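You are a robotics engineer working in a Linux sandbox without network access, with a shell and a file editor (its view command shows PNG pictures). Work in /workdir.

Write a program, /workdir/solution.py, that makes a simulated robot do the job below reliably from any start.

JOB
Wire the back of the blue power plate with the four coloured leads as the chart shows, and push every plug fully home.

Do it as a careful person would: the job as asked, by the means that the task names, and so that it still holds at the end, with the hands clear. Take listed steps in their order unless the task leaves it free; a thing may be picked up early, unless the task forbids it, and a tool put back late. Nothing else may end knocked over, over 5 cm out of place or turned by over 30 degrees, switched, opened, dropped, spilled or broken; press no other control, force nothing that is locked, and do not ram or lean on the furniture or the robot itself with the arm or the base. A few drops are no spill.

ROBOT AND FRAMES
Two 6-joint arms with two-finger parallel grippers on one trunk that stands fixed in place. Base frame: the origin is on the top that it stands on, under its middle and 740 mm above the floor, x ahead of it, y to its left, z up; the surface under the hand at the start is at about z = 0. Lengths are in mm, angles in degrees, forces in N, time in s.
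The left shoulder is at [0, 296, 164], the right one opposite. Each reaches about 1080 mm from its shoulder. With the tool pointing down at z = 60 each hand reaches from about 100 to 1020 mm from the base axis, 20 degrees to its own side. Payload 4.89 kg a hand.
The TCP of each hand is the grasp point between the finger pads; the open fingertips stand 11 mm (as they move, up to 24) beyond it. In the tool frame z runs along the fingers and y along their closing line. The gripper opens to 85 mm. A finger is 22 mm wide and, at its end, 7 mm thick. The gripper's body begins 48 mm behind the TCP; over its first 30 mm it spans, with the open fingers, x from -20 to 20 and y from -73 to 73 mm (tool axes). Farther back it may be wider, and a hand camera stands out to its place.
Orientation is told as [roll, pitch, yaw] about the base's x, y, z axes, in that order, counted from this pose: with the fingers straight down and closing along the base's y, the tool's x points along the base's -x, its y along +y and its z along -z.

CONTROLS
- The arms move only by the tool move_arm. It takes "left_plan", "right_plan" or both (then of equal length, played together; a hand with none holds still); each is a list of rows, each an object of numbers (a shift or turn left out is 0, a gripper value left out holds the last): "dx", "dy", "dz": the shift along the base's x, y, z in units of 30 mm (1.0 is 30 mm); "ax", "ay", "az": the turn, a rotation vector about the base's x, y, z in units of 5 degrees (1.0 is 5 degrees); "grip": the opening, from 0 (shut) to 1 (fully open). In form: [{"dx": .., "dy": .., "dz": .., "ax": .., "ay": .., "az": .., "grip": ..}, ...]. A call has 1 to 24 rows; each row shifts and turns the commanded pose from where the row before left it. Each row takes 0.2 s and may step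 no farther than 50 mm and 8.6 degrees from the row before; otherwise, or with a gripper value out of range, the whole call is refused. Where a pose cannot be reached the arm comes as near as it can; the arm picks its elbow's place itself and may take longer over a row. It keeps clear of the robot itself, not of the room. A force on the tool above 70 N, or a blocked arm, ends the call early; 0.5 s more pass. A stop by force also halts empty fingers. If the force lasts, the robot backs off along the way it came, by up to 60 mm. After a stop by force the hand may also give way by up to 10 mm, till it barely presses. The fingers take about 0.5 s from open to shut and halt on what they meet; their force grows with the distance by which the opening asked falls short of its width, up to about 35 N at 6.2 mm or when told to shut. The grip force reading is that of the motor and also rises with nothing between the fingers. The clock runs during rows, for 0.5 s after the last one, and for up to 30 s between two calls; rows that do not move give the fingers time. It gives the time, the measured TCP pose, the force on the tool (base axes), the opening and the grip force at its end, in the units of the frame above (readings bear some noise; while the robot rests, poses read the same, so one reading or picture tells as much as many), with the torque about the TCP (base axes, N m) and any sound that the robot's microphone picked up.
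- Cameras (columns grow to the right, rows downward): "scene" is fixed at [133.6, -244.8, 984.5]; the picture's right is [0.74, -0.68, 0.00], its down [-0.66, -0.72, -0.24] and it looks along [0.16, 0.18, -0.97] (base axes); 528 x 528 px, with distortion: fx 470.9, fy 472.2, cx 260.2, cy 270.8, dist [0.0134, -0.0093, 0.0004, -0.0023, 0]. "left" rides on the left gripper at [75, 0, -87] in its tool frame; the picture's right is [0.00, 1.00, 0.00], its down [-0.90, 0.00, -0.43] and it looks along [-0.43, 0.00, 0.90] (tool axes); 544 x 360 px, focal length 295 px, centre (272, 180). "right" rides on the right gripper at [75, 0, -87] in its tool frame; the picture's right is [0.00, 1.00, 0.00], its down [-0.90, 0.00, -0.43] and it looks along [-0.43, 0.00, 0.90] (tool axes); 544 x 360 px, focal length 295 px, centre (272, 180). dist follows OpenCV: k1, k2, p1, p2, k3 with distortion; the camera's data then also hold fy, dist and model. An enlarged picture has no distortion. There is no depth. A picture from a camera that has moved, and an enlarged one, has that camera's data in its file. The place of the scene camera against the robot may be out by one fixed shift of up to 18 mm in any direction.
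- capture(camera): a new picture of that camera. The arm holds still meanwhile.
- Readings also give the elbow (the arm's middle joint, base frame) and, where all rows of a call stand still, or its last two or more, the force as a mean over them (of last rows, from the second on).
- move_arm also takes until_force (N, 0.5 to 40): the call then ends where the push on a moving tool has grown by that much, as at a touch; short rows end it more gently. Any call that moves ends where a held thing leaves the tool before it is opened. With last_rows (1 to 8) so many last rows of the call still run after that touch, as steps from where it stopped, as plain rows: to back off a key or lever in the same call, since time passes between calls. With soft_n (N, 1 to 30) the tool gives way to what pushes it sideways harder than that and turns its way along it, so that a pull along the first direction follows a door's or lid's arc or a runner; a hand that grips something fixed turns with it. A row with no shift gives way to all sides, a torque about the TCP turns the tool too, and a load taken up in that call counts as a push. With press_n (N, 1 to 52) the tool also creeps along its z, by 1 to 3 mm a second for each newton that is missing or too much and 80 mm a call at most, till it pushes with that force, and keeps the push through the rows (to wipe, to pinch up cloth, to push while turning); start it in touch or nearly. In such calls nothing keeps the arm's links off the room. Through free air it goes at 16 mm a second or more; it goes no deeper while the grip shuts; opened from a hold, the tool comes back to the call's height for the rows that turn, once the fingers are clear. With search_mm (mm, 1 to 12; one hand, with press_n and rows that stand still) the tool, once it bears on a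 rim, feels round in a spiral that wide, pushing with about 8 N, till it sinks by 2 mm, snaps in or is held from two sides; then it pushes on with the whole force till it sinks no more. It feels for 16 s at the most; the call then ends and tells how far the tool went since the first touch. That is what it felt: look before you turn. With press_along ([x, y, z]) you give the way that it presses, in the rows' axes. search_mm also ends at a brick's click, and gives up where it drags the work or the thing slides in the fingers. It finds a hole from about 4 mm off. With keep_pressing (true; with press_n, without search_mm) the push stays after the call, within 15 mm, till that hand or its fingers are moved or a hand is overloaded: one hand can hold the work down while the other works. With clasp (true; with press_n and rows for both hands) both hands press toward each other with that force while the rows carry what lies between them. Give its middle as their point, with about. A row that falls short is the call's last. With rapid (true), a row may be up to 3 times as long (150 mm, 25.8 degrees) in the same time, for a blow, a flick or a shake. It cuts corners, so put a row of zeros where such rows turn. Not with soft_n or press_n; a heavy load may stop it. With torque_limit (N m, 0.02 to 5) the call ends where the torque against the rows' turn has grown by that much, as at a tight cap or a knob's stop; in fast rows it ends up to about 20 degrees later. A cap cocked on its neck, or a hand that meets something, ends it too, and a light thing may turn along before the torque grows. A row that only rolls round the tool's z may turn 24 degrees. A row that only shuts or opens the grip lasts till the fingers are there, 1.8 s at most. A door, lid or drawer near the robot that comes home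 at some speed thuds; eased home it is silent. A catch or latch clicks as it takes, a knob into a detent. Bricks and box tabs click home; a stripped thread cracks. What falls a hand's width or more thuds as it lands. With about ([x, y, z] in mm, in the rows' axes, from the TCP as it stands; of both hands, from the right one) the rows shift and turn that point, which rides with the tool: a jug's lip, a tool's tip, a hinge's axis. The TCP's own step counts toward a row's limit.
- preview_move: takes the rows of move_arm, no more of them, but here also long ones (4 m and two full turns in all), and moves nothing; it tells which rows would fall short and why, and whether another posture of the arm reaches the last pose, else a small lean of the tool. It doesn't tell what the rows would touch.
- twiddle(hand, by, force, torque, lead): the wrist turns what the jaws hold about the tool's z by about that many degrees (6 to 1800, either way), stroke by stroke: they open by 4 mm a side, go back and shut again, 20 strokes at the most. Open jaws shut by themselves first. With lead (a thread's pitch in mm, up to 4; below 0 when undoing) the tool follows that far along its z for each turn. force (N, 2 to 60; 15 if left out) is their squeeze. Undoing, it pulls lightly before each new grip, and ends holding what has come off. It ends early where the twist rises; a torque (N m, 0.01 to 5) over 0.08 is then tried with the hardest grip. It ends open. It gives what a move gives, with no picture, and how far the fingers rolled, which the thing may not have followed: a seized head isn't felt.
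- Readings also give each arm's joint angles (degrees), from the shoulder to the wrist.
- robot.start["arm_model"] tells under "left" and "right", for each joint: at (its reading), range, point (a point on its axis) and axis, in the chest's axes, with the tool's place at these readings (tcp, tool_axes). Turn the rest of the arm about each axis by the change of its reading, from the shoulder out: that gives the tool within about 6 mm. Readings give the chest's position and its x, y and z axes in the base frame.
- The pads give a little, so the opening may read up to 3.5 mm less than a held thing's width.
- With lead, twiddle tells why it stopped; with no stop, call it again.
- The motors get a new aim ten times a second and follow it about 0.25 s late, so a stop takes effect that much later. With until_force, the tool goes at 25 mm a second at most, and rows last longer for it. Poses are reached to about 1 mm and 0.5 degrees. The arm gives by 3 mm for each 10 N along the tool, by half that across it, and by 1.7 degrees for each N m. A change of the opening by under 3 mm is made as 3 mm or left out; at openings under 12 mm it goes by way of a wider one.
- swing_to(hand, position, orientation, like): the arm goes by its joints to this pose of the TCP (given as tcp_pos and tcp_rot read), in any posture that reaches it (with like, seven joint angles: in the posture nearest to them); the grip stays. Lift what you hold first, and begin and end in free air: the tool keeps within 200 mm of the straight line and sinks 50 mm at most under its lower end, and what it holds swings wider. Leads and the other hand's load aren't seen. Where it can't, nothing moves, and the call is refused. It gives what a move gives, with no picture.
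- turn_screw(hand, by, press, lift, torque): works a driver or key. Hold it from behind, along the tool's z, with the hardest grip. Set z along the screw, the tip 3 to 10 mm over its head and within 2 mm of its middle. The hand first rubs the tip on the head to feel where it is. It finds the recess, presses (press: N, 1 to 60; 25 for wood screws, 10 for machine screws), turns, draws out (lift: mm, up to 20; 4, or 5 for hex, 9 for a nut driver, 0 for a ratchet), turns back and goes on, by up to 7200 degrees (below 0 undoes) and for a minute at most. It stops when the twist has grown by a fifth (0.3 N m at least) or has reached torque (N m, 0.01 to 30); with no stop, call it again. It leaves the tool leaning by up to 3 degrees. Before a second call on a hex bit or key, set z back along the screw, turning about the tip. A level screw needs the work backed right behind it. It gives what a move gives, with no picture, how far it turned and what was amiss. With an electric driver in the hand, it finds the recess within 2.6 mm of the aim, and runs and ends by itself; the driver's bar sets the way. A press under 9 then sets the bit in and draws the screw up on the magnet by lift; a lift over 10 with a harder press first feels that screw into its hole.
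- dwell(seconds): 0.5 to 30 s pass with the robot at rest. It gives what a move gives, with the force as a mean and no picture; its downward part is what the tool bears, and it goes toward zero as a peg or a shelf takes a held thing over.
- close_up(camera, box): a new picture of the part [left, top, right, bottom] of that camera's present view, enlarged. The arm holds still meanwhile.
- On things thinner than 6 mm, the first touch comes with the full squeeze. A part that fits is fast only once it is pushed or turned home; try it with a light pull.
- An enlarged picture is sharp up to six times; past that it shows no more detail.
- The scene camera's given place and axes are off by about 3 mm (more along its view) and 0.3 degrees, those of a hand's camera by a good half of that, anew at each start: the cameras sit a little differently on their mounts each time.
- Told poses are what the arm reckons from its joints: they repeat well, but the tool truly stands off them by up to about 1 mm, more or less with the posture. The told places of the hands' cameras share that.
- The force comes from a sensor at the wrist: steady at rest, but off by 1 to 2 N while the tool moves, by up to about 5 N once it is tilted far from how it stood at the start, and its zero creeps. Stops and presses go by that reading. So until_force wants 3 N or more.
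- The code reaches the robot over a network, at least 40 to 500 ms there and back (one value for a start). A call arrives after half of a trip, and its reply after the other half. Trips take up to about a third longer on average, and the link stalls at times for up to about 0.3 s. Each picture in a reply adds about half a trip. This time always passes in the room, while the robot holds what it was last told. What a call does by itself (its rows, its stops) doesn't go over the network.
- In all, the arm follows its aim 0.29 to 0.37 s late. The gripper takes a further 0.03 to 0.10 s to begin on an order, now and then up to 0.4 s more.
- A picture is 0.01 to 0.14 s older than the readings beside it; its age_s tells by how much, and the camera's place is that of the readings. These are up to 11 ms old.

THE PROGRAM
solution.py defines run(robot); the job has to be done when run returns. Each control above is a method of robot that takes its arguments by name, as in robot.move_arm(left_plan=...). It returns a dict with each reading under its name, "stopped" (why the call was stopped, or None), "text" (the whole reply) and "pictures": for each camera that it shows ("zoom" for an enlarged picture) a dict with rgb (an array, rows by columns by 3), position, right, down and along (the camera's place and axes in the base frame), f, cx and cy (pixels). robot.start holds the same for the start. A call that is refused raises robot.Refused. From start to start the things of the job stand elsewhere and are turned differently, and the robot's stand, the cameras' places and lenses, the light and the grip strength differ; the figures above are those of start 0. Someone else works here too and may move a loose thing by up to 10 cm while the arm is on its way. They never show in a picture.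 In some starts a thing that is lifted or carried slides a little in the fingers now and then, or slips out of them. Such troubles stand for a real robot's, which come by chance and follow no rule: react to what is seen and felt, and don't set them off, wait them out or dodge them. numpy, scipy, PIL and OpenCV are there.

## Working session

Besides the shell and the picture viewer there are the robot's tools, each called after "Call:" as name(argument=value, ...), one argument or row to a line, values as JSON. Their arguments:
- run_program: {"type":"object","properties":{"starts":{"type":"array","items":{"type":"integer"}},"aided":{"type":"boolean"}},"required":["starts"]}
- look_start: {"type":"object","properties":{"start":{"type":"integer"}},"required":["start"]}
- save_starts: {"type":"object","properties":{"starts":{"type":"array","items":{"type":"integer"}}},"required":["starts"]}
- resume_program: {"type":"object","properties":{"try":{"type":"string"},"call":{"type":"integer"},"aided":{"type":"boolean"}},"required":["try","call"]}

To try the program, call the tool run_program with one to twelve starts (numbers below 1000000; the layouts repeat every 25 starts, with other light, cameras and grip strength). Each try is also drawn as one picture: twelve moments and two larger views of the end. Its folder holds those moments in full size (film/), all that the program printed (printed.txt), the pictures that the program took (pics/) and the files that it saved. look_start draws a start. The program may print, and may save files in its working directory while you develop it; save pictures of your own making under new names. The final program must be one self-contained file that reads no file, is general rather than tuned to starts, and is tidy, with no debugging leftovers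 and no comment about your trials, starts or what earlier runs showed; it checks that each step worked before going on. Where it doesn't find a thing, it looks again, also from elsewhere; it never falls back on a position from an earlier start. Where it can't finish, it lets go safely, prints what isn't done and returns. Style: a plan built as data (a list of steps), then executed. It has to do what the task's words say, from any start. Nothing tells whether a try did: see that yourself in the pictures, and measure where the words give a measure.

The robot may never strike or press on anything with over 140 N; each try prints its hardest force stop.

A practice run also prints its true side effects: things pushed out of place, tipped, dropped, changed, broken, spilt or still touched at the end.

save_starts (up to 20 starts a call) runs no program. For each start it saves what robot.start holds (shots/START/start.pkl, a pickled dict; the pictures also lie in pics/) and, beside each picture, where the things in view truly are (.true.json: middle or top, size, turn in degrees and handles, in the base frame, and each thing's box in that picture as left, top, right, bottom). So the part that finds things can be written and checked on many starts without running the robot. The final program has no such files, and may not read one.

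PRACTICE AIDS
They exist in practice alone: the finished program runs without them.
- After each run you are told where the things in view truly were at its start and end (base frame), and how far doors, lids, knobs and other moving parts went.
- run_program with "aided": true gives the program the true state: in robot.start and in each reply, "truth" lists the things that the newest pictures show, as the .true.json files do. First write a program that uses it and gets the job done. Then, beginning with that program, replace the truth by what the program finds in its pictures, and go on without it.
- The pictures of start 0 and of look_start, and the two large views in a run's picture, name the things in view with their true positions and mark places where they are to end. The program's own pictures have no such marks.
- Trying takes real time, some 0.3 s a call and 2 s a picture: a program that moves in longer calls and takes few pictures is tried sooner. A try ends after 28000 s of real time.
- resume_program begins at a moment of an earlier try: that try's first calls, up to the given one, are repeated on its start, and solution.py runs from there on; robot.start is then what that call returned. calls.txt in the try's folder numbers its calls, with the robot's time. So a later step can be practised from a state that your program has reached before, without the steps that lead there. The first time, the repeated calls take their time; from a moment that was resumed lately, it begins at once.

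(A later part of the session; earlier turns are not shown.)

```bash
cd /workdir/dev; cat m7_survey.py m80_rig.py m81_plan.py
```

```text
# ---------------------------------------------------------------- the bench around the plate

COLOURS = ("red", "yellow", "black", "green")
CHART_HALF_WIDTH, CHART_SLOPE, CHART_HEIGHT = 210.0, 1.8, 265.0
BLOCK = ((-40, -34, 0), (40, 34, 14.5))     # the wooden block beyond each end of the plate
BLOCK_HOLES = [(x, y) for x in (-22, 22) for y in (-20, 20)]


def bench_cast(views, plate):
    """A camera's colour cast, from the bare wood beside the plate."""
    spots = apply(plate, lattice(range(-150, 151, 10), (-115, -100, -85, 85, 100, 115), [0]).reshape(-1, 3))
    tints = [view.sample(chroma_of(view.rgb), view.project(spots))[view.shows(spots)] for view in views]
    return np.median(np.vstack(tints), axis=0) - WOOD_CHROMA


def mosaic(views, images, frame, xs, ys, height):
    """The mean of several views' images on a level of a frame, and how many views show each cell."""
    shown = [1 - view.flatten(view.hidden, frame, xs, ys, height, 1.0) for view in views]
    total = sum(share * view.flatten(image, frame, xs, ys, height) for share, view, image in zip(shown, views, images))
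    return total / np.maximum(sum(shown), 0.5), sum(shown)


def darkness(view, size):
    """How much darker than their surroundings the things under so many pixels across are, from 0 to 1."""
    light = cv2.GaussianBlur(view.rgb, (0, 0), 0.7).max(axis=2).astype(np.float32) + 12
    return 1 - light / cv2.morphologyEx(light, cv2.MORPH_CLOSE, disk(size / 2))


def find_chart(views, plate):
    """The frame at the middle of the chart's foot, with y pointing away from the plate."""
    xs, ys, best = np.arange(-420, 380, 4.0), np.arange(85, 330, 2.0), (-np.inf, None)
    whites = [view.mask("white") for view in views]
    for angle in range(-14, 15):
        frame = plate @ pose(axes=turn(angle * UP))
        white = mosaic(views, whites, frame, xs, ys, 0)[0]
        edge = ndimage.correlate1d(white, [-1] * 6 + [1] * 6, axis=1)
        edge = ndimage.gaussian_filter1d(ndimage.uniform_filter1d(edge, int(CHART_HALF_WIDTH / 2), axis=0), 2, axis=0)
        i, j = np.unravel_index(edge.argmax(), edge.shape)
        best = max(best, (edge[i, j], frame @ pose([xs[i], ys[j] - 2, 0])), key=lambda option: option[0])
    return best[1]


def find_block(views, plate, end):
    """The frame of the wooden block at one end of the plate, from its four holes."""
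    xs, ys = end * 205 + np.arange(-60, 61.0), np.arange(-65, 66.0)
    dark = cv2.GaussianBlur(mosaic(views, [darkness(view, 9) for view in views], plate, xs, ys, BLOCK[1][2])[0], (0, 0), 1.2)
    ring = disk(7).copy()
    ring[2:-2, 2:-2] &= 1 - disk(5)
    dots = np.clip(dark - cv2.dilate(dark, ring), 0, 0.25)
    score = cv2.GaussianBlur(sum(ndimage.shift(dots, hole, order=0) for hole in BLOCK_HOLES), (0, 0), 1.5)
    i, j = np.unravel_index(score.argmax(), score.shape)
    return plate @ pose([xs[i], ys[j], 0])


def without_lookalikes(views, colour, plate, chart):
    """Copies of the views with those parts of the chart and the plate hidden that have a lead's colour."""
    copies = []
    for view in views:
        alike = np.zeros_like(view.hidden)
        if colour == "black":
            for low, high in PLATE_BOXES[:2]:
                view.paint(alike, apply(plate, box_corners(np.subtract(low, (2, 2, 0)), np.add(high, (2, 2, 0)))))
            for low, high in PLATE_BOXES[2:]:
                view.paint(alike, apply(plate, box_corners((low[0] + 1, low[1] + 1, 30), np.subtract(high, (1, 1, 0)))), 0)
        radius = {"black": 3.5, "yellow": 7.0}.get(colour)
        for hole in HOLES if radius else ():
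            view.paint(alike, apply(plate, hole + box_corners((-radius, -radius, 0), (radius, radius, 0))))
        face = [(side * (CHART_HALF_WIDTH + 5), z / CHART_SLOPE, z) for side in (-1, 1) for z in (0, CHART_HEIGHT)]
        view.paint(alike, apply(chart, face))
        copies.append(View(view.rgb, view.camera, view.focal, view.centre, view.cast, view.hidden | alike))
    return copies


def clutter_heights(views, plate, xs, ys):
    """How high things other than the leads can stand on the bench, given where the views see bare wood."""
    bare = []
    for view in views:
        lit = darkness(view, 55 * bench_scale(view)) < 0.22
        vivid = ramp(chroma_of(view.rgb)[..., 1] - view.cast[1], 0.7, 0.9)
        leads = np.max([view.mask("red") * lit, view.mask("yellow") * lit * vivid, view.mask("green")], axis=0)
        leads = cv2.dilate(leads, disk(2)) > 0.8
        wood = (cv2.GaussianBlur(view.mask("wood"), (0, 0), 0.8) > 0.5) & lit
        bare.append(cv2.morphologyEx((wood | leads).astype(np.uint8), cv2.MORPH_OPEN, disk(2)))
    heights, standing = np.zeros((len(xs), len(ys))), True
    for level in np.arange(0, LOW, LOW / 10):
        share, count = mosaic(views, bare, plate, xs, ys, level)
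        solid = ((share * count < 0.6) & (count > 1.5)).astype(np.uint8)
        standing = standing & (cv2.morphologyEx(solid, cv2.MORPH_OPEN, disk(6 if level == 0 else 3)) > 0)
        heights[standing] = level + LOW / 10
        standing = cv2.dilate(standing.astype(np.uint8), disk(1)) > 0
    labels = cv2.connectedComponents((heights > 0).astype(np.uint8))[1]
    floor = np.isin(labels, labels[xs > xs[-1] - 100]) & (np.bincount(labels.ravel())[labels] > 2500)
    return cv2.dilate(np.where(floor, 0, heights), disk(6))


def bench_heights(cells, views, plate, chart):
    """The height of the chart and the clutter at each of these places. Unseen places count as taken."""
    xs, ys = np.arange(-480, 560, 2.0), np.arange(-340, 260, 2.0)
    clutter = clutter_heights(without_lookalikes(views, None, plate, chart), plate, xs, ys)
    clutter[np.ix_(np.abs(xs) < 185, np.abs(ys) < 110)] = 0
    u, v, _ = np.moveaxis(apply(inverse(plate), cells), 2, 0)
    heights = ndimage.map_coordinates(clutter, [(u - xs[0]) / 2, (v - ys[0]) / 2], order=0)
    heights[u < xs[0]] = LOW
    heights[(u < xs[0] + 30) & (v > 80)] = TALL
    x, y, _ = np.moveaxis(apply(inverse(chart), cells), 2, 0)
    sheet = (np.abs(x) < CHART_HALF_WIDTH + 20) & (y > -25)
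    heights[sheet] = np.clip((y[sheet] + 6) * CHART_SLOPE * 1.06, 0, TALL)
    return heights


def bench_scale(view):
    return view.scale(view.on_level(np.array(view.hidden.shape[::-1]) / 2, 10))


def place_on_rays(view, pixels, others, top):
    """For each pixel, the point on its ray that best meets the marked pixels of other views, and the miss in mm.

    others pairs each view with its map of distances to the marked pixels.
    """
    heights = np.arange(1, top, 1.0)
    points = np.stack([view.on_level(pixels, height) for height in heights], axis=1)
    total = count = 0
    for other, distances in others:
        spots = other.project(points)
        shown = other.sample(other.hidden, spots, 1.0) < 0.5
        total, count = total + shown * np.minimum(other.sample(distances, spots), 6), count + shown
    miss = (total + 0.6) / (count + 0.3) + np.zeros(points.shape[:2])
    best, rows = (miss + 0.004 * heights).argmin(axis=1), np.arange(len(pixels))
    return points[rows, best], miss[rows, best]


def distances_to(marks, view):
    """For each pixel, how far it lies from the marked ones in mm; a little below zero inside them."""
    outside, inside = (cv2.distanceTransform(part, cv2.DIST_L2, 5) for part in (1 - marks, marks))
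    return np.minimum(outside, 999) / bench_scale(view) - np.minimum(inside, 1.5 * bench_scale(view)) / bench_scale(view)


def cord_pixels(view, colour):
    """Marks for the pixels that show a cord of this colour, and pixels a few mm apart along its middle."""
    scale = bench_scale(view)
    share = view.mask(colour)
    if colour == "black":
        share = ramp(darkness(view, 9 * scale), 0.2, 0.45) * ramp(cv2.GaussianBlur(share, (0, 0), 0.7 * scale), 0.1, 0.4)
    marks = ((cv2.GaussianBlur(share, (0, 0), 0.4 * scale) > 0.5) & (view.hidden == 0)).astype(np.uint8)
    depth = cv2.GaussianBlur(cv2.distanceTransform(marks, cv2.DIST_L2, 5), (0, 0), 0.4 * scale)
    pixels = np.argwhere((depth > 0.9 * scale) & (depth > cv2.dilate(depth, np.ones((3, 3))) - 0.3))[:, ::-1]
    return marks, pixels[np.unique(pixels // (1.5 * scale), axis=0, return_index=True)[1]][:20000]


def cord_points(views, colour, plate):
    """Points on the lead of this colour, about 3 mm apart."""
    marks, middles = zip(*(cord_pixels(view, colour) for view in views))
    maps, found = [distances_to(mark, view) for mark, view in zip(marks, views)], [np.zeros((0, 3))]
    for view, pixels in zip(views, middles):
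        if len(pixels):
            points, miss = place_on_rays(view, pixels, [pair for pair in zip(views, maps) if pair[0] is not view], 125)
            found.append(points[miss < 0.5])
    points = np.vstack(found)
    if colour == "black":
        local = apply(inverse(plate), points)
        printed = [np.all((local > np.subtract(low, 2)) & (local < np.add(high, (2, 2, 1.2))), axis=1) for low, high in PLATE_BOXES]
        points = points[~np.any(printed, axis=0)]
    kept, tree = np.ones(len(points), bool), cKDTree(points)
    for first, second in sorted(tree.query_pairs(2.5)):
        kept[second] &= not kept[first]
    points = points[kept]
    gaps = cdist(points, points)
    pieces = connected_components(gaps < 9)[1]
    return points[np.isin(pieces, pieces[np.any((pieces[:, None] == pieces) & (gaps > 22), axis=1)])]


def trace_cord(points, frame, length):
    """The line of a plug's cord in steps of 3 mm, from its boot on as far as it can be followed through these points."""
    line, way = list(apply(frame, [(BOOT_X, y, 0) for y in (7, 10, 13)])), frame[:3, 1]
    while 3 * len(line) < length:
        offsets = points - line[-1]
        gaps, ahead = np.linalg.norm(offsets, axis=1), unit(offsets) @ way
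        misfit = np.where((gaps > 3.5) & (ahead > 0.1), gaps + 14 * (1 - ahead), np.inf)
        if misfit.min(initial=np.inf) < 24:
            way = unit(np.exp(-misfit / 2.5) @ offsets)
        elif len(line) > 8:
            break
        line.append(np.maximum(line[-1] + 3 * way, (-np.inf, -np.inf, 2.2)))
    return np.array(line)


def plug_spots(views, colour):
    """Places that may hold a plug of this colour, each with the share of the views that agree on it."""
    marks, middles = [], []
    for view in views:
        scale = bench_scale(view)
        solid = ((cv2.GaussianBlur(view.mask(colour), (0, 0), scale) > 0.5) & (view.hidden == 0)).astype(np.uint8)
        depth = cv2.GaussianBlur(cv2.distanceTransform(solid, cv2.DIST_L2, 5), (0, 0), 1.5 * scale) / scale
        peaks = (depth > 4.0) & (depth < 10.5) & (depth >= cv2.dilate(depth, disk(9 * scale)))
        labels = cv2.connectedComponents((depth > 3.6).astype(np.uint8))[1]
        peaks &= np.bincount(labels.ravel())[labels] < 420 * scale ** 2
        marks.append(cv2.dilate(peaks.astype(np.uint8), disk(2 * scale)))
        middles.append(np.argwhere(peaks)[:, ::-1])
    maps, found = [distances_to(mark, view) for mark, view in zip(marks, views)], []
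    for view, pixels in zip(views, middles):
        if len(pixels):
            found += zip(*place_on_rays(view, pixels, [pair for pair in zip(views, maps) if pair[0] is not view], 85))
    spots = []
    for point, _ in sorted(found, key=lambda sighting: sighting[1]):
        if all(distance(point, spot) > 14 for spot, _ in spots):
            votes = [view.sample(gaps, view.project(point[None]))[0] < 5 for view, gaps in zip(views, maps) if view.shows(point)[0]]
            spots.append((point, sum(votes) / (len(votes) + 1)))
    return spots


# ---------------------------------------------------------------- travelling and looking

class Rig:
    """The robot as a whole: one hand travels and looks while the other rests or holds still."""

    def __init__(self, robot):
        readings = dict(robot.start)
        self.robot, self.hands = robot, [Hand(robot, name, readings) for name in HANDS]
        self.hands[0].partner, self.hands[1].partner = self.hands[::-1]
        self.room = Room(self.hands)

    def clear_start(self):
        for hand in self.hands:
            high = raised(hand.aim, 420)
            hand.follow([high, high] + joint_path(hand.arm, high, self.room.rests[hand]), 1.5)

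    def resting(self, hand):
        return distance(hand.aim, self.room.rests[hand]) < 8

    def drive(self, hand, target, opening):
        path = self.room.route(hand, hand.aim, target, opening)
        if path is None: note("NO ROUTE", hand.name, hand.aim[:3, 3], target[:3, 3])  #D
        return path is not None and hand.follow(with_pauses(hand.aim, path), 2.0, opening)

    def make_room(self, hand):
        """Send a hand's partner to rest, unless it is meant to stand where it is. Returns whether that worked."""
        place = self.room.stances[hand.partner].tcp
        with self.room.standing(hand, hand.aim, hand.opening):
            return distance(hand.partner.aim, place) < 8 or any(self.drive(hand.partner, place, OPEN) for _ in range(2))

    def travel(self, hand, target, opening=OPEN):
        """Bring an empty hand to a pose. Returns whether it got there."""
        return self.make_room(hand) and self.drive(hand, target, opening)

    def viewpoints(self, hands, point, span, cost):
        """Clear poses that aim a camera at a point, the handiest first. cost(ray, yaw) rates each outlook."""
        def surcharge(hand, tcp):
            price = self.room.strain(hand, tcp, OPEN) / 3
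            return price if price < np.inf and self.room.in_sight(hand, hand.arm.joints(tcp), (tcp @ hand.mount)[:3, 3], point) else np.inf

        options = []
        rays = [turn(tilt * heading(a)) @ -UP for tilt, step in ((0, 360), (14, 60), (28, 30), (42, 30), (55, 20))
                for a in range(0, 360, step)]
        for ray, yaw in itertools.product(rays, range(-180, 180, 30)):
            price = cost(ray, yaw)
            for hand, stretch in itertools.product(hands if price < 12 else (), (1, 1.35, 1.8)):
                tcp = pose(point - span * stretch * ray, axes_from(ray, heading(yaw + 90))) @ inverse(hand.mount)
                joints = hand.arm.joints(tcp)
                if joints is not None and tcp[2, 3] > 125:
                    options.append((price + 4 * (stretch - 1) + distance(joints, hand.joints) / 200 + 1.5 * self.resting(hand), hand, tcp))
        return by_price(options, surcharge)

    def look(self, hands, point, span, cost, width=None):
        """A picture of a point from about this far away, by whichever of these hands is best placed; or None."""
        for _, hand, tcp in itertools.islice(self.viewpoints(hands, point, span, cost), 8):
            if self.travel(hand, tcp):
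                return self.picture(hand, None if width is None else point, width)
        return None

    def picture(self, hand, point=None, width=None):
        """A view from where a hand stands, with the robot's own parts marked as hiding what is behind them."""
        view = hand.picture(point, width)
        for *middle, radius in self.room.body(hand, hand.joints):
            view.hide(middle + 1.25 * radius * BALL)
        for low, high in hand_boxes(round(hand.partner.opening)):
            view.hide(apply(hand.partner.tcp, box_corners(low, high)))
        return view

    def look_around(self, hands, point, span, width, views=(), blocked=lambda ray: 0):
        """Bring these pictures of a point up to three, from above and from different sides."""
        views = list(views)

        def cost(ray, _):
            rays = [unit(point - view.camera[:3, 3]) for view in views]
            price = abs(angle_between(ray, -UP) - (28 if rays else 0)) / 10 + blocked(tuple(ray))
            price += sum(max(0, 26 - angle_between(ray, other)) / 2 for other in rays)
            return price + (25 * max(0, 0.18 - abs(np.linalg.det([ray, *rays]))) if len(rays) == 2 else 0)

        for _ in range(3 - len(views)):
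            views += filter(None, [self.look(hands, point, span, cost, width)])
        return views


def with_pauses(start, path):
    """The path with a halt at each sharp corner, so that the arm does not cut it."""
    result = []
    for before, here, after in zip([start] + path, path, path[1:] + path[-1:]):
        inward, outward = here[:3, 3] - before[:3, 3], after[:3, 3] - here[:3, 3]
        sharp = here is not after and np.linalg.norm(inward) > 5 and angle_between(inward, outward) > 40
        result += [here] * (1 + sharp)
    return result


# ---------------------------------------------------------------- ways to hold and carry a lead
# One hand, the giver, pinches a plug's pin, or the cord beside it, and holds the plug out.
# The other, the taker, grips the plug from behind by its broad faces and puts it into its terminal.

Grip = namedtuple("Grip", "price tool")                 # tool: the tool's pose in the plug's frame
Pinch = namedtuple("Pinch", "price hand tcp opening")
Stretch = namedtuple("Stretch", "price line shifts spared")     # a pin or piece of cord to pinch, and points not to touch
CORD_WIDTH, PLUG_WIDTH = 4.0, 2 * BODY[2]
GRIP_OPENING, RELEASE_OPENING = 26.0, 19.0
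PINCH_SETTINGS = ((22.0, 0, 0), (14.0, 0, 0.8), (14.0, 2.5, 1.5), (14.0, -2.5, 1.5))     # opening, shift aside, price
STANDOFF = 50.0             # how far the fingers come and go along their own length
HOVER = 26.0                # how far over its seat a plug is checked before it goes in
PLUG_BOXES = [(-BODY - 1, BODY + 1), ((BOOT_X - 3, 7, -3.5), (BOOT_X + 3, 15, 3.5))]
PLUG_CORE = box_skin(1.5 - BODY, BODY - 1.5, 4)
PIN_LINE = np.outer(np.linspace(11, 18, 8), (1, 0, 0))


def list_grips():
    grips = []
    for slant, edge, side in itertools.product(range(-30, 61, 15), (5, 8, 11), (-1, 1)):
        along, across = heading(slant), heading(slant + 90)
        tip = np.array([3.5, edge, 0]) - 11 * np.abs(across)
        grips.append(Grip((slant / 35) ** 2 + (11 - edge) / 10,
                          pose(tip - finger_reach(PLUG_WIDTH) * along, axes_from(along, side * across))))
    return grips


GRIPS = list_grips()


def fitting_grips(held):
    """The grips that keep clear of a giver who holds the plug at this pose (in its tool frame), the best first."""
    def tightness(tool):
        coming = [held @ tool @ pose(-back * UP) for back in (0, 15, 35)]
        gap = min(gap_to_hand(np.eye(4), CORD_WIDTH, apply(tcp, hand_skin(round(GRIP_OPENING)))) for tcp in coming)
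        skin = apply(held @ tool, hand_skin(round(PLUG_WIDTH)))
        gap = min(gap, *(gap_to_hand(pose(-back * UP), RELEASE_OPENING, skin) for back in (0, 20, 45)))
        return 2 * ramp(gap, 5, 1) if gap > 1 else np.inf

    grips = []
    for grip in itertools.starmap(Grip, by_price(GRIPS, tightness)):
        if not any(np.allclose(grip.tool[:3, :3], other.tool[:3, :3]) for other in grips):
            grips.append(grip)
    return grips


def pinch_poses(room, stretch):
    """Ways (price, tool pose, opening) to put the fingertips around a stretch, with the tool's x along it."""
    middle, along = stretch.line.mean(axis=0), unit(stretch.line[-1] - stretch.line[0])
    square = axes_from(along, -UP + 1e-6)[:, ::-1] * [1, -1, 1]
    for roll, pitch, skew in itertools.product(range(-180, 180, 15), range(-60, 61, 15), (0, -15, 15)):
        axes = square @ turn([roll, 0, 0]) @ turn([0, pitch, 0]) @ turn(skew * UP)
        price = stretch.price + 6 * (1 + axes[2, 2]) + (pitch / 40) ** 2 + abs(skew) / 15
        for (opening, aside, extra), shift in itertools.product(PINCH_SETTINGS, stretch.shifts if axes[2, 2] < -0.6 else ()):
            tip = middle + axes @ (shift, aside, 5)
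            tips = tip + lattice((-11, 0, 11), (-opening / 2 - 7, 0, opening / 2 + 7), [0]).reshape(-1, 3) @ axes.T
            tip = tip + axes[:, 2] * max(0, (room.height(tips) - tips[:, 2]).max()) / axes[2, 2]
            x, _, z = ((stretch.line - tip) @ axes).T
            hold = ramp(-z, 0.5, 4) @ (np.abs(x) < 11)
            if hold > 1.5:
                yield price + extra + 4 * ramp(hold, 5.5, 1.5), pose(tip - finger_reach(opening) * axes[:, 2], axes), opening


def list_pinches(room, hands, stretches, cost):
    """The best clear pinch of one of these stretches for each hand and side of its camera. cost(tcp, opening) rates the rest."""
    def surcharge(hand, tcp, opening, spared):
        price = cord_price(tcp, opening, spared) + cost(tcp, opening)
        for place in (shifted(tcp, 1.5 * UP), tcp @ pose(-STANDOFF * UP)):
            price = price + room.strain(hand, place, opening) / 2 if price < 12 else np.inf
        if price < np.inf:
            skin = apply(shifted(tcp, 1.5 * UP), hand_skin(round(opening)))
            price += min(2, sum(np.any(skin[:, 2] < room.height(skin + 2 * heading(a))) for a in range(0, 360, 90)))
        return price

    ways, pinches = [(*way, stretch.spared) for stretch in stretches for way in pinch_poses(room, stretch)], []
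    for hand, flip in itertools.product(hands, (0, 180)):
        flipped = pose(axes=turn(flip * UP))
        options = [(price + (flip == 0), hand, tcp @ flipped, *rest) for price, tcp, *rest in ways]
        pinches += [Pinch(*best[:4]) for best in itertools.islice(by_price(options, surcharge, 0.3), 1)]
    return pinches


def held_by_pin(held):
    return bool(np.all(np.abs(apply(held, PIN_LINE[-2]) - 12 * UP) < (11, 4, 12)))


def once_pinched(held):
    """How a plug at this pose in the tool frame sits once the fingers have shut: a pin comes to lie flat between them."""
    if not held_by_pin(held):
        return held
    middle = apply(held, PIN_LINE.mean(axis=0))
    return shifted(turned_about(held, middle, turn_onto(held[:3, 0], held[:3, 0] * [1, 0, 1])), middle * [0, -1, 0])


def seat_frame(plate, terminal, angle):
    """The pose of a plug that is home in a terminal, with its boot at this angle to the plate's length."""
    return plate @ pose(TERMINALS[terminal] + BODY[0] * UP, np.column_stack([-UP, heading(angle), heading(angle - 90)]))


def list_seats(plate, terminal, taken):
    """The poses for a plug in a terminal, each with a price that is low where the cord leads away from the others."""
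    hole, seats = TERMINALS[terminal], []
    for angle in range(0, 360, 15):
        way = heading(angle)
        crowding = sum(ramp(gap_to_segment(other, hole, hole + 55 * way), 30, 8) * (2 if name in taken else 5)
                       for name, other in TERMINALS.items() if name != terminal)
        seats.append((crowding + 2 * (1 - way[1] * cord_side(terminal)), seat_frame(plate, terminal, angle)))
    return seats


def cord_side(terminal):
    """On which side of the plate the slack of a terminal's lead is to lie."""
    return -1 if TERMINALS[terminal][1] < 0 else 1


def meeting_turns(start, taker):
    """Turns (price, rotation) that bring a giver at this pose and a taker at that pose to share the lean between them."""
    between = np.degrees(Rotation.from_matrix(turn_onto(start[:3, 2], taker[:3, 2])).as_rotvec())
    for share, sway, swing in itertools.product((0.5, 0.35, 0.65), (0, -0.35, 0.35), range(-180, 180, 20)):
        down = turn(share * between) @ start[:3, 2] + sway * unit(between)
        yield 3 * abs(share - 0.5) + 2 * abs(sway) + abs(swing) / 150, turn(swing * UP) @ turn_onto(down, -UP)


def carry_path(room, hand, start, end, width, detours=((),)):
    """A low, clear path for a hand with a lead, by way of the first of the detours that works; or None."""
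    shortest = wrap(bearing(upright(end)[:, 0]) - bearing(upright(start)[:, 0]))
    for swing, detour, level, part in itertools.product((shortest, shortest - np.copysign(360, shortest)), detours,
                                                        (CRUISE, 125, 190), (0, 1)):
        rise, sink = ([tcp, raised(tcp, min(level, max(tcp[2, 3] + 25, 115))), raised(blend(tcp, upright(tcp), part), level)]
                      for tcp in (start, end))
        stops = np.array([rise[2][:3, 3], *([x, y, level] for x, y, _ in detour), sink[2][:3, 3]])
        run = np.cumsum(np.append(0, np.linalg.norm(np.diff(stops, axis=0), axis=1) + 1))
        unswung = pose(axes=turn(-swing * UP)) @ sink[2]
        across = [pose([np.interp(at, run / run[-1], stops[:, k]) for k in range(3)],
                       turn(swing * at * UP) @ blend(rise[2], unswung, at)[:3, :3])
                  for at in np.unique(np.append(run[1:] / run[-1], (0.2, 0.4, 0.6, 0.8)))]
        path = rise[:2] + across + sink[::-1]
        if room.passable(hand, path, width):
            return without_repeats(path)
    return None
```

```bash
cd /workdir/dev; sed -n 1,300p m90_job.py
```

```text
# ---------------------------------------------------------------- the job

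# The wiring chart: each lead with its two terminals.
WIRING = {"yellow": ("switch OUT", "socket L"), "black": ("inlet N", "socket N"),
          "red": ("inlet L", "switch IN"), "green": ("inlet E", "socket E")}
SLACK = 150.0               # how much longer a lead is than the way between its terminals
Meeting = namedtuple("Meeting", "price grip frame path")        # frame: the plug's pose; path: the giver's way there
Step = namedtuple("Step", "title action arguments tries")


def lead_length(colour):
    return distance(*(TERMINALS[name] for name in WIRING[colour])) + SLACK


class Job:
    """What is known of the bench, and the steps that change it. A step raises Setback if it did not work."""

    def __init__(self, robot):
        self.rig = Rig(robot)
        self.room, self.hands = self.rig.room, self.rig.hands
        self.plate = self.chart = None
        self.fixtures = []          # boxes around the plate and the wooden blocks
        self.calibrated = []        # hands
        self.seated = {}            # terminal: the pose of the plug in it
        self.spots = {}             # colour: places that may hold a loose plug, the likeliest first
        self.mistaken = []          # (colour, place) where a closer look showed no plug
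        self.cords = {colour: np.zeros((0, 3)) for colour in WIRING}
        self.attempts = []          # picks that were begun
        self.laid = []              # where the plug in work has been laid down so far

    def free_terminals(self, colour):
        return [name for name in WIRING[colour] if name not in self.seated]

    def anchor(self, colour):
        """The place of a lead's plug that is in a terminal, or None."""
        return next((self.seated[name][:3, 3] for name in WIRING[colour] if name in self.seated), None)

    # ------------------------------------------------------------ getting to know the bench

    def locate_plate(self):
        shot = self.rig.robot.start["pictures"]["scene"]
        guess = blue_middle(View(shot["rgb"], camera_of(shot), shot["f"], (shot["cx"], shot["cy"])))
        for point in ([] if guess is None else [guess]) + [np.array([350.0, y, 0]) for y in (0, -300, 300, -600)]:
            view = self.rig.look(self.hands, point, 420, lambda ray, yaw: angle_between(ray, -UP) / 10 + abs(yaw) / 60)
            self.plate = None if view is None else find_plate(view)
            if self.plate is not None:
                behind = apply(inverse(self.plate), self.room.cells)[..., 1]
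                self.room.ground = np.clip((behind - 110) * CHART_SLOPE, LOW, TALL)
                return
        raise Setback("the plate is not in sight")

    def calibrate_hand(self, hand):
        views = []

        def cost(ray, yaw):
            return abs(angle_between(ray, -UP) - (28 if views else 0)) / 12 + sum(
                max(0, 90 - abs(wrap(yaw - bearing(view.camera[:, 1])))) / 20
                + max(0, 30 - angle_between(ray, view.camera[:3, 2])) / 10 for view in views)

        for _ in range(4):
            views += filter(None, [self.rig.look([hand], apply(self.plate, SOCKET_TOP * UP), 260, cost, 230)])
        hand.trim, plate = calibrate(views, self.plate)
        hand.cast = bench_cast(views, plate)
        if self.calibrated:
            hand.offset = pose(apply(self.plate, SOCKET_TOP * UP) - apply(plate, SOCKET_TOP * UP))
            hand.aim = hand.offset @ hand.aim
        else:
            self.plate = plate
        self.calibrated.append(hand)
        note("hand", hand.name, "plate", plate[:3, 3], bearing(plate[:, 0]), "offset", hand.offset[:3, 3], "cast", hand.cast)  #D

    def overview(self):
        def cost(ray, yaw):
            return angle_between(ray, -UP) / 8 + abs(wrap(2 * (yaw - bearing(self.plate[:, 1])))) / 80

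        points = [apply(self.plate, (u, v, 0)) for u, v in ((230, 90), (230, -80), (0, -80), (-230, -80), (-230, 90), (0, 90))]
        views = list(filter(None, [self.rig.look(self.calibrated, point, 420, cost) for point in points]))
        if len(views) < 3:
            raise Setback("the bench cannot be viewed")
        return views

    def map_bench(self):
        views = self.overview()
        self.chart = find_chart(views, self.plate)
        self.fixtures = [(self.plate, *box) for box in PLATE_BOXES] + [(find_block(views, self.plate, end), *BLOCK) for end in (-1, 1)]
        self.room.set_bench(bench_heights(self.room.cells, views, self.plate, self.chart), self.fixtures)
        dump("bench", (self.plate, self.chart, self.room.bench.astype(np.float16)))  #D

    def mind_plugs(self, but=None):
        """Keep the hands clear of all plugs but the one at this place."""
        loose = [spot for colour, spots in self.spots.items() for spot in spots[:len(self.free_terminals(colour))]
                 if but is None or distance(spot, but) > 16]
        self.room.set_things([(frame, *box) for frame in self.seated.values() for box in PLUG_BOXES]
                             + [(pose(spot), (-10, -10, 0), (10, 10, 6)) for spot in loose])

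    # ------------------------------------------------------------ finding plugs

    def doubt(self, colour, spot):
        """How unlikely it is that a patch of this colour at this place is a plug."""
        reach = distance(spot, self.plate[:3, 3])
        return (0.3 * sum(name == colour and distance(spot, place) < 15 for name, place in self.mistaken)
                + 0.4 * (self.room.height(spot, self.room.bench) > (spot[2] + 4 if reach < 280 else 20))
                + 0.5 * ramp(reach, 340, 500) + 0.2 * ramp(spot[2] - self.room.height(spot, self.room.bench), 20, 50))

    def survey(self):
        views = self.overview()
        for colour, terminals in WIRING.items():
            anchors = [self.seated[name][:3, 3] for name in terminals if name in self.seated]
            spots = [(share - self.doubt(colour, spot), spot)
                     for spot, share in plug_spots(without_lookalikes(views, colour, self.plate, self.chart), colour)
                     if all(distance(spot, frame[:3, 3]) > 16 for frame in self.seated.values())
                     and all(distance(spot, anchor) < lead_length(colour) + 30 for anchor in anchors)]
            spots.sort(key=lambda option: -option[0])
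            self.spots[colour] = [spot for share, spot in spots if share > 0.25 and len(anchors) < 2]
            note("spots", colour, [(*np.round(apply(inverse(self.plate), p)).astype(int).tolist(), round(float(s), 2)) for s, p in spots if s > 0.2][:6])  #D

    def note_cords(self, views, point, radius):
        """Bring the known cord points up to date around a point."""
        for colour, known in self.cords.items():
            seen = cord_points(without_lookalikes(views, colour, self.plate, self.chart), colour, self.plate)
            stale = (np.linalg.norm((known - point)[:, :2], axis=1) < radius) | (cdist(known, seen).min(axis=1, initial=99) < 4)
            self.cords[colour] = np.vstack([known[~stale], seen])

    def cords_of(self, colours, clear_of=()):
        """The known points on these leads, but for those on the plugs with these poses."""
        points = np.vstack([self.cords[colour] for colour in colours])
        for frame in clear_of:
            local = apply(inverse(frame), points)
            points = points[np.any(np.abs(local - (0, 2.5, 0)) > BODY + (2, 4.5, 1), axis=1) & (gap_to_segment(local, 0 * PIN_TIP, PIN_TIP) > 2.5)]
        return points

    def examine(self, colour, spot):
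        """The plug at about this place, from a close look; None if there is none."""
        views = self.rig.look_around(self.calibrated, spot, 240, 160)
        if len(views) < 2:
            return None
        plug = fit_plug(views, colour, spot)
        trace_plug("examine", plug, views, self.plate)  #D
        self.note_cords(views, spot, 80)
        if plug and plug.score > 0.55 and all(distance(plug.position, frame[:3, 3]) > 8 for frame in self.seated.values()):
            if plug.score > 0.7:
                self.room.set_bench(self.room.without_patch(plug.position), self.fixtures)
                self.mind_plugs()
            return plug
        return None

    def loose_plugs(self, colour):
        """The loose plugs of a lead, wherever they lie."""
        self.survey()
        self.mind_plugs()
        plugs, count = [], len(self.free_terminals(colour))
        for spot in self.spots[colour][:count + 2]:
            if len(plugs) < count and all(distance(spot, plug.position) > 14 for plug in plugs):
                plug = self.examine(colour, spot)
                if plug is None:
                    self.mistaken.append((colour, spot))
                elif all(distance(plug.position, other.position) > 8 for other in plugs):
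                    plugs.append(plug)
        if not plugs:
            raise Setback(f"no loose {colour} plug is in sight")
        self.spots[colour] = [plug.position for plug in plugs]
        return plugs

    def inspect_plate(self):
        """See where the cords run over the plate, and forget those plugs that have left their terminals."""
        middle = apply(self.plate, SOCKET_TOP * UP)
        views = self.rig.look_around(self.calibrated, middle, 320, 250)
        if len(views) < 2:
            raise Setback("the plate cannot be viewed")
        self.note_cords(views, middle, 135)
        for name in list(self.seated):
            if any(terminal_pixel(view, self.plate, TERMINALS[name], 2) is not None for view in views):
                note("LOST", name)  #D
                del self.seated[name]

    # ------------------------------------------------------------ choosing

    def other_cords(self, colour):
        return self.cords_of([other for other in WIRING if other != colour], self.seated.values())

    def pinches_of(self, colour, stretches):
        others = self.other_cords(colour)

        def cost(tcp, opening):
            repeats = sum(distance(pinch.tcp, tcp) < 10 and np.trace(pinch.tcp[:3, :3].T @ tcp[:3, :3]) > 2.7 for pinch in self.attempts)
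            return 2 * cord_price(tcp, opening, others) + 2 * repeats

        return list_pinches(self.room, self.hands, stretches, cost)

    def pinches_by(self, plug, first, last):
        """The best ways to pinch a plug's pin or its cord, between these lengths from the plug."""
        self.mind_plugs(but=plug.position)
        own, core, pin = self.cords_of([plug.colour], [plug.frame]), apply(plug.frame, PLUG_CORE), apply(plug.frame, PIN_LINE)
        line = trace_cord(own, plug.frame, last)
        own = np.vstack([own, line[cdist(line, own).min(axis=1, initial=99) > 3]])
        stretches = [Stretch(0, pin, (7.2, 9, 5, 2), np.vstack([own, core]))]
        for k in range(first // 3, len(line) - 7, 2):
            piece = line[k:k + 8]
            bend = gap_to_segment(piece, piece[0], piece[-1]).max()
            stretches.append(Stretch(1.5 + k / 6 + bend / 2, piece, (0,), np.vstack([own[cdist(own, piece).min(axis=1) > 5], core, pin[::2]])))
        return self.pinches_of(plug.colour, stretches)

    def seats_for(self, hand, grip, colour):
        """The seats that a hand can bring a plug to with this grip: (price, terminal, pose)."""
        cords = self.other_cords(colour)

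        def surcharge(_, seat):
            tcp = seat @ grip.tool
            return (max(self.room.strain(hand, place, RELEASE_OPENING) for place in (shifted(tcp, -2 * UP), tcp @ pose(-STANDOFF * UP)))
                    + 0.7 * cord_price(tcp, RELEASE_OPENING, cords))

        return list(by_price([(price, terminal, seat) for terminal in self.free_terminals(colour)
                              for price, seat in list_seats(self.plate, terminal, self.seated)], surcharge))

    def reception_price(self, taker, tcp, seats):
        """The price for a taker to close on a plug at this pose and to turn to the handiest of these seats."""
        price = self.room.strain(taker, tcp, GRIP_OPENING, 0)
        if price < np.inf:
            roll = taker.arm.joints(tcp)[5]
            price = (max(price, self.room.strain(taker, tcp @ pose(-2 * STANDOFF * UP), GRIP_OPENING, 0))
                     + min((cost + abs(turned - roll) / 90 for cost, turned in seats), default=np.inf))
        return price

    def meeting_spots(self, colour, origin):
        """Places over the plate where a plug may change hands: (price, place)."""
        anchor, terminals, spots = self.anchor(colour), self.free_terminals(colour), []
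        for u, v in itertools.product(range(-200, 201, 50), (-110, -55, 0, 55, 110)):
            spot = apply(self.plate, (u, v, 150))
            price = (distance(spot, origin) + min(distance((u, v, 150), TERMINALS[name]) for name in terminals)) / 150
            if anchor is None:
                spots.append((price, spot))
            elif distance(spot, anchor) < lead_length(colour) - 50:
                spots.append((price + (110 - v * cord_side(terminals[0])) / 150, spot))
        chosen = []
        for price, spot in by_price(spots):
            if all(distance(spot, other) > 70 for _, other in chosen):
                chosen.append((price, spot))
        return chosen[:10]

    def plan_meeting(self, giver, start, held, colour):
        """The best way for a giver at this pose to hold out a plug that sits like this in its hand; or None."""
        taker, frame, options = giver.partner, start @ held, []
        spots, roll = self.meeting_spots(colour, frame[:3, 3]), giver.arm.joints(start)[5]
        for grip in fitting_grips(held)[:4]:
            seats = [(price + self.drag_price(colour, frame, seat), taker.arm.joints(seat @ grip.tool)[5])
                     for price, _, seat in self.seats_for(taker, grip, colour)]
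            if seats:
                least = min(seats)[0]
                seats = [(price - least, turned) for price, turned in seats]
                options += [(grip.price + least + price + extra, grip, pose(spot, rotation @ frame[:3, :3]), seats)
                            for price, rotation in meeting_turns(start, frame @ grip.tool) for extra, spot in spots]

        def surcharge(grip, goal, seats):
            tcp = goal @ inverse(held)
            price = np.inf if taker.arm.joints(goal @ grip.tool) is None else self.room.strain(giver, tcp, RELEASE_OPENING)
            if price == np.inf:
                return price
            with self.room.standing(giver, tcp, CORD_WIDTH):
                price += abs(giver.arm.joints(tcp)[5] - roll) / 200 + self.reception_price(taker, goal @ grip.tool, seats)
            return price if price == np.inf else price + self.room.strain(giver, tcp @ pose(-2 * STANDOFF * UP), RELEASE_OPENING) / 2

        for price, grip, goal, _ in itertools.islice(by_price(options, surcharge, 1.5), 8):
            path = carry_path(self.room, giver, start, goal @ inverse(held), CORD_WIDTH)
            if path is not None:
                return Meeting(price, grip, goal, path)
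        return None

    def drag_price(self, colour, frame, seat):
        """A price for how far a lead's other plug is dragged if the one at this pose goes to that seat."""
        return sum(3 * ramp(distance(spot, seat[:3, 3]) - lead_length(colour), -70, 130)
                   for spot in self.spots[colour] if distance(spot, frame[:3, 3]) > 10)

    def plan_delivery(self, taker, start, grip, colour):
        """The best seat for a plug that a taker at this pose holds: (terminal, seat, path); or None."""
        roll, anchor = taker.arm.joints(start)[5], self.anchor(colour)
        seats = by_price(self.seats_for(taker, grip, colour), lambda _, seat: abs(taker.arm.joints(seat @ grip.tool)[5] - roll) / 90
                         + self.drag_price(colour, start, seat))
        for _, terminal, seat in itertools.islice(seats, 8):
            aside = [apply(self.plate, (TERMINALS[terminal][0], cord_side(terminal) * v, 115)) for v in (150, 115, 80)]
            detours = [[point] for point in aside if anchor is not None and distance(point, anchor) < lead_length(colour) - 45]
            path = carry_path(self.room, taker, start, shifted(seat @ grip.tool, HOVER * UP), PLUG_WIDTH, detours + [[]])
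            if path is not None:
                return terminal, seat, path
        return None

    def plan_laying(self, hand, start, colour):
        """A path on which a hand at this pose lays what it holds of a lead where it can be taken well; or None."""
        spots = apply(self.plate, lattice(range(-280, 341, 20), range(-230, 181, 15), [6]).reshape(-1, 3))
        room_around = self.room.height(spots, ndimage.distance_transform_edt(self.room.ground < 3) * self.room.CELL)
        anchor = self.anchor(colour)
        stretch = np.linalg.norm(spots - (self.plate[:3, 3] if anchor is None else anchor), axis=1) - lead_length(colour)
        prices = (3 * ramp(room_around, 65, 25) + np.maximum(0, stretch + 60) / 60 + np.linalg.norm(spots - start[:3, 3], axis=1) / 250
                  + 3 * ramp(cdist(spots, self.other_cords(colour)).min(axis=1, initial=99), 50, 10))
        for place in self.laid:
            prices += 2 * ramp(np.linalg.norm(spots - place, axis=1), 80, 30)
        allowed = (room_around > 24) & ((stretch < -55) | (anchor is None))
        givers = [taker.partner for taker in self.hands
                  if any(self.seats_for(taker, grip, colour) for grip in GRIPS if grip.price == 0)] or self.hands
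```

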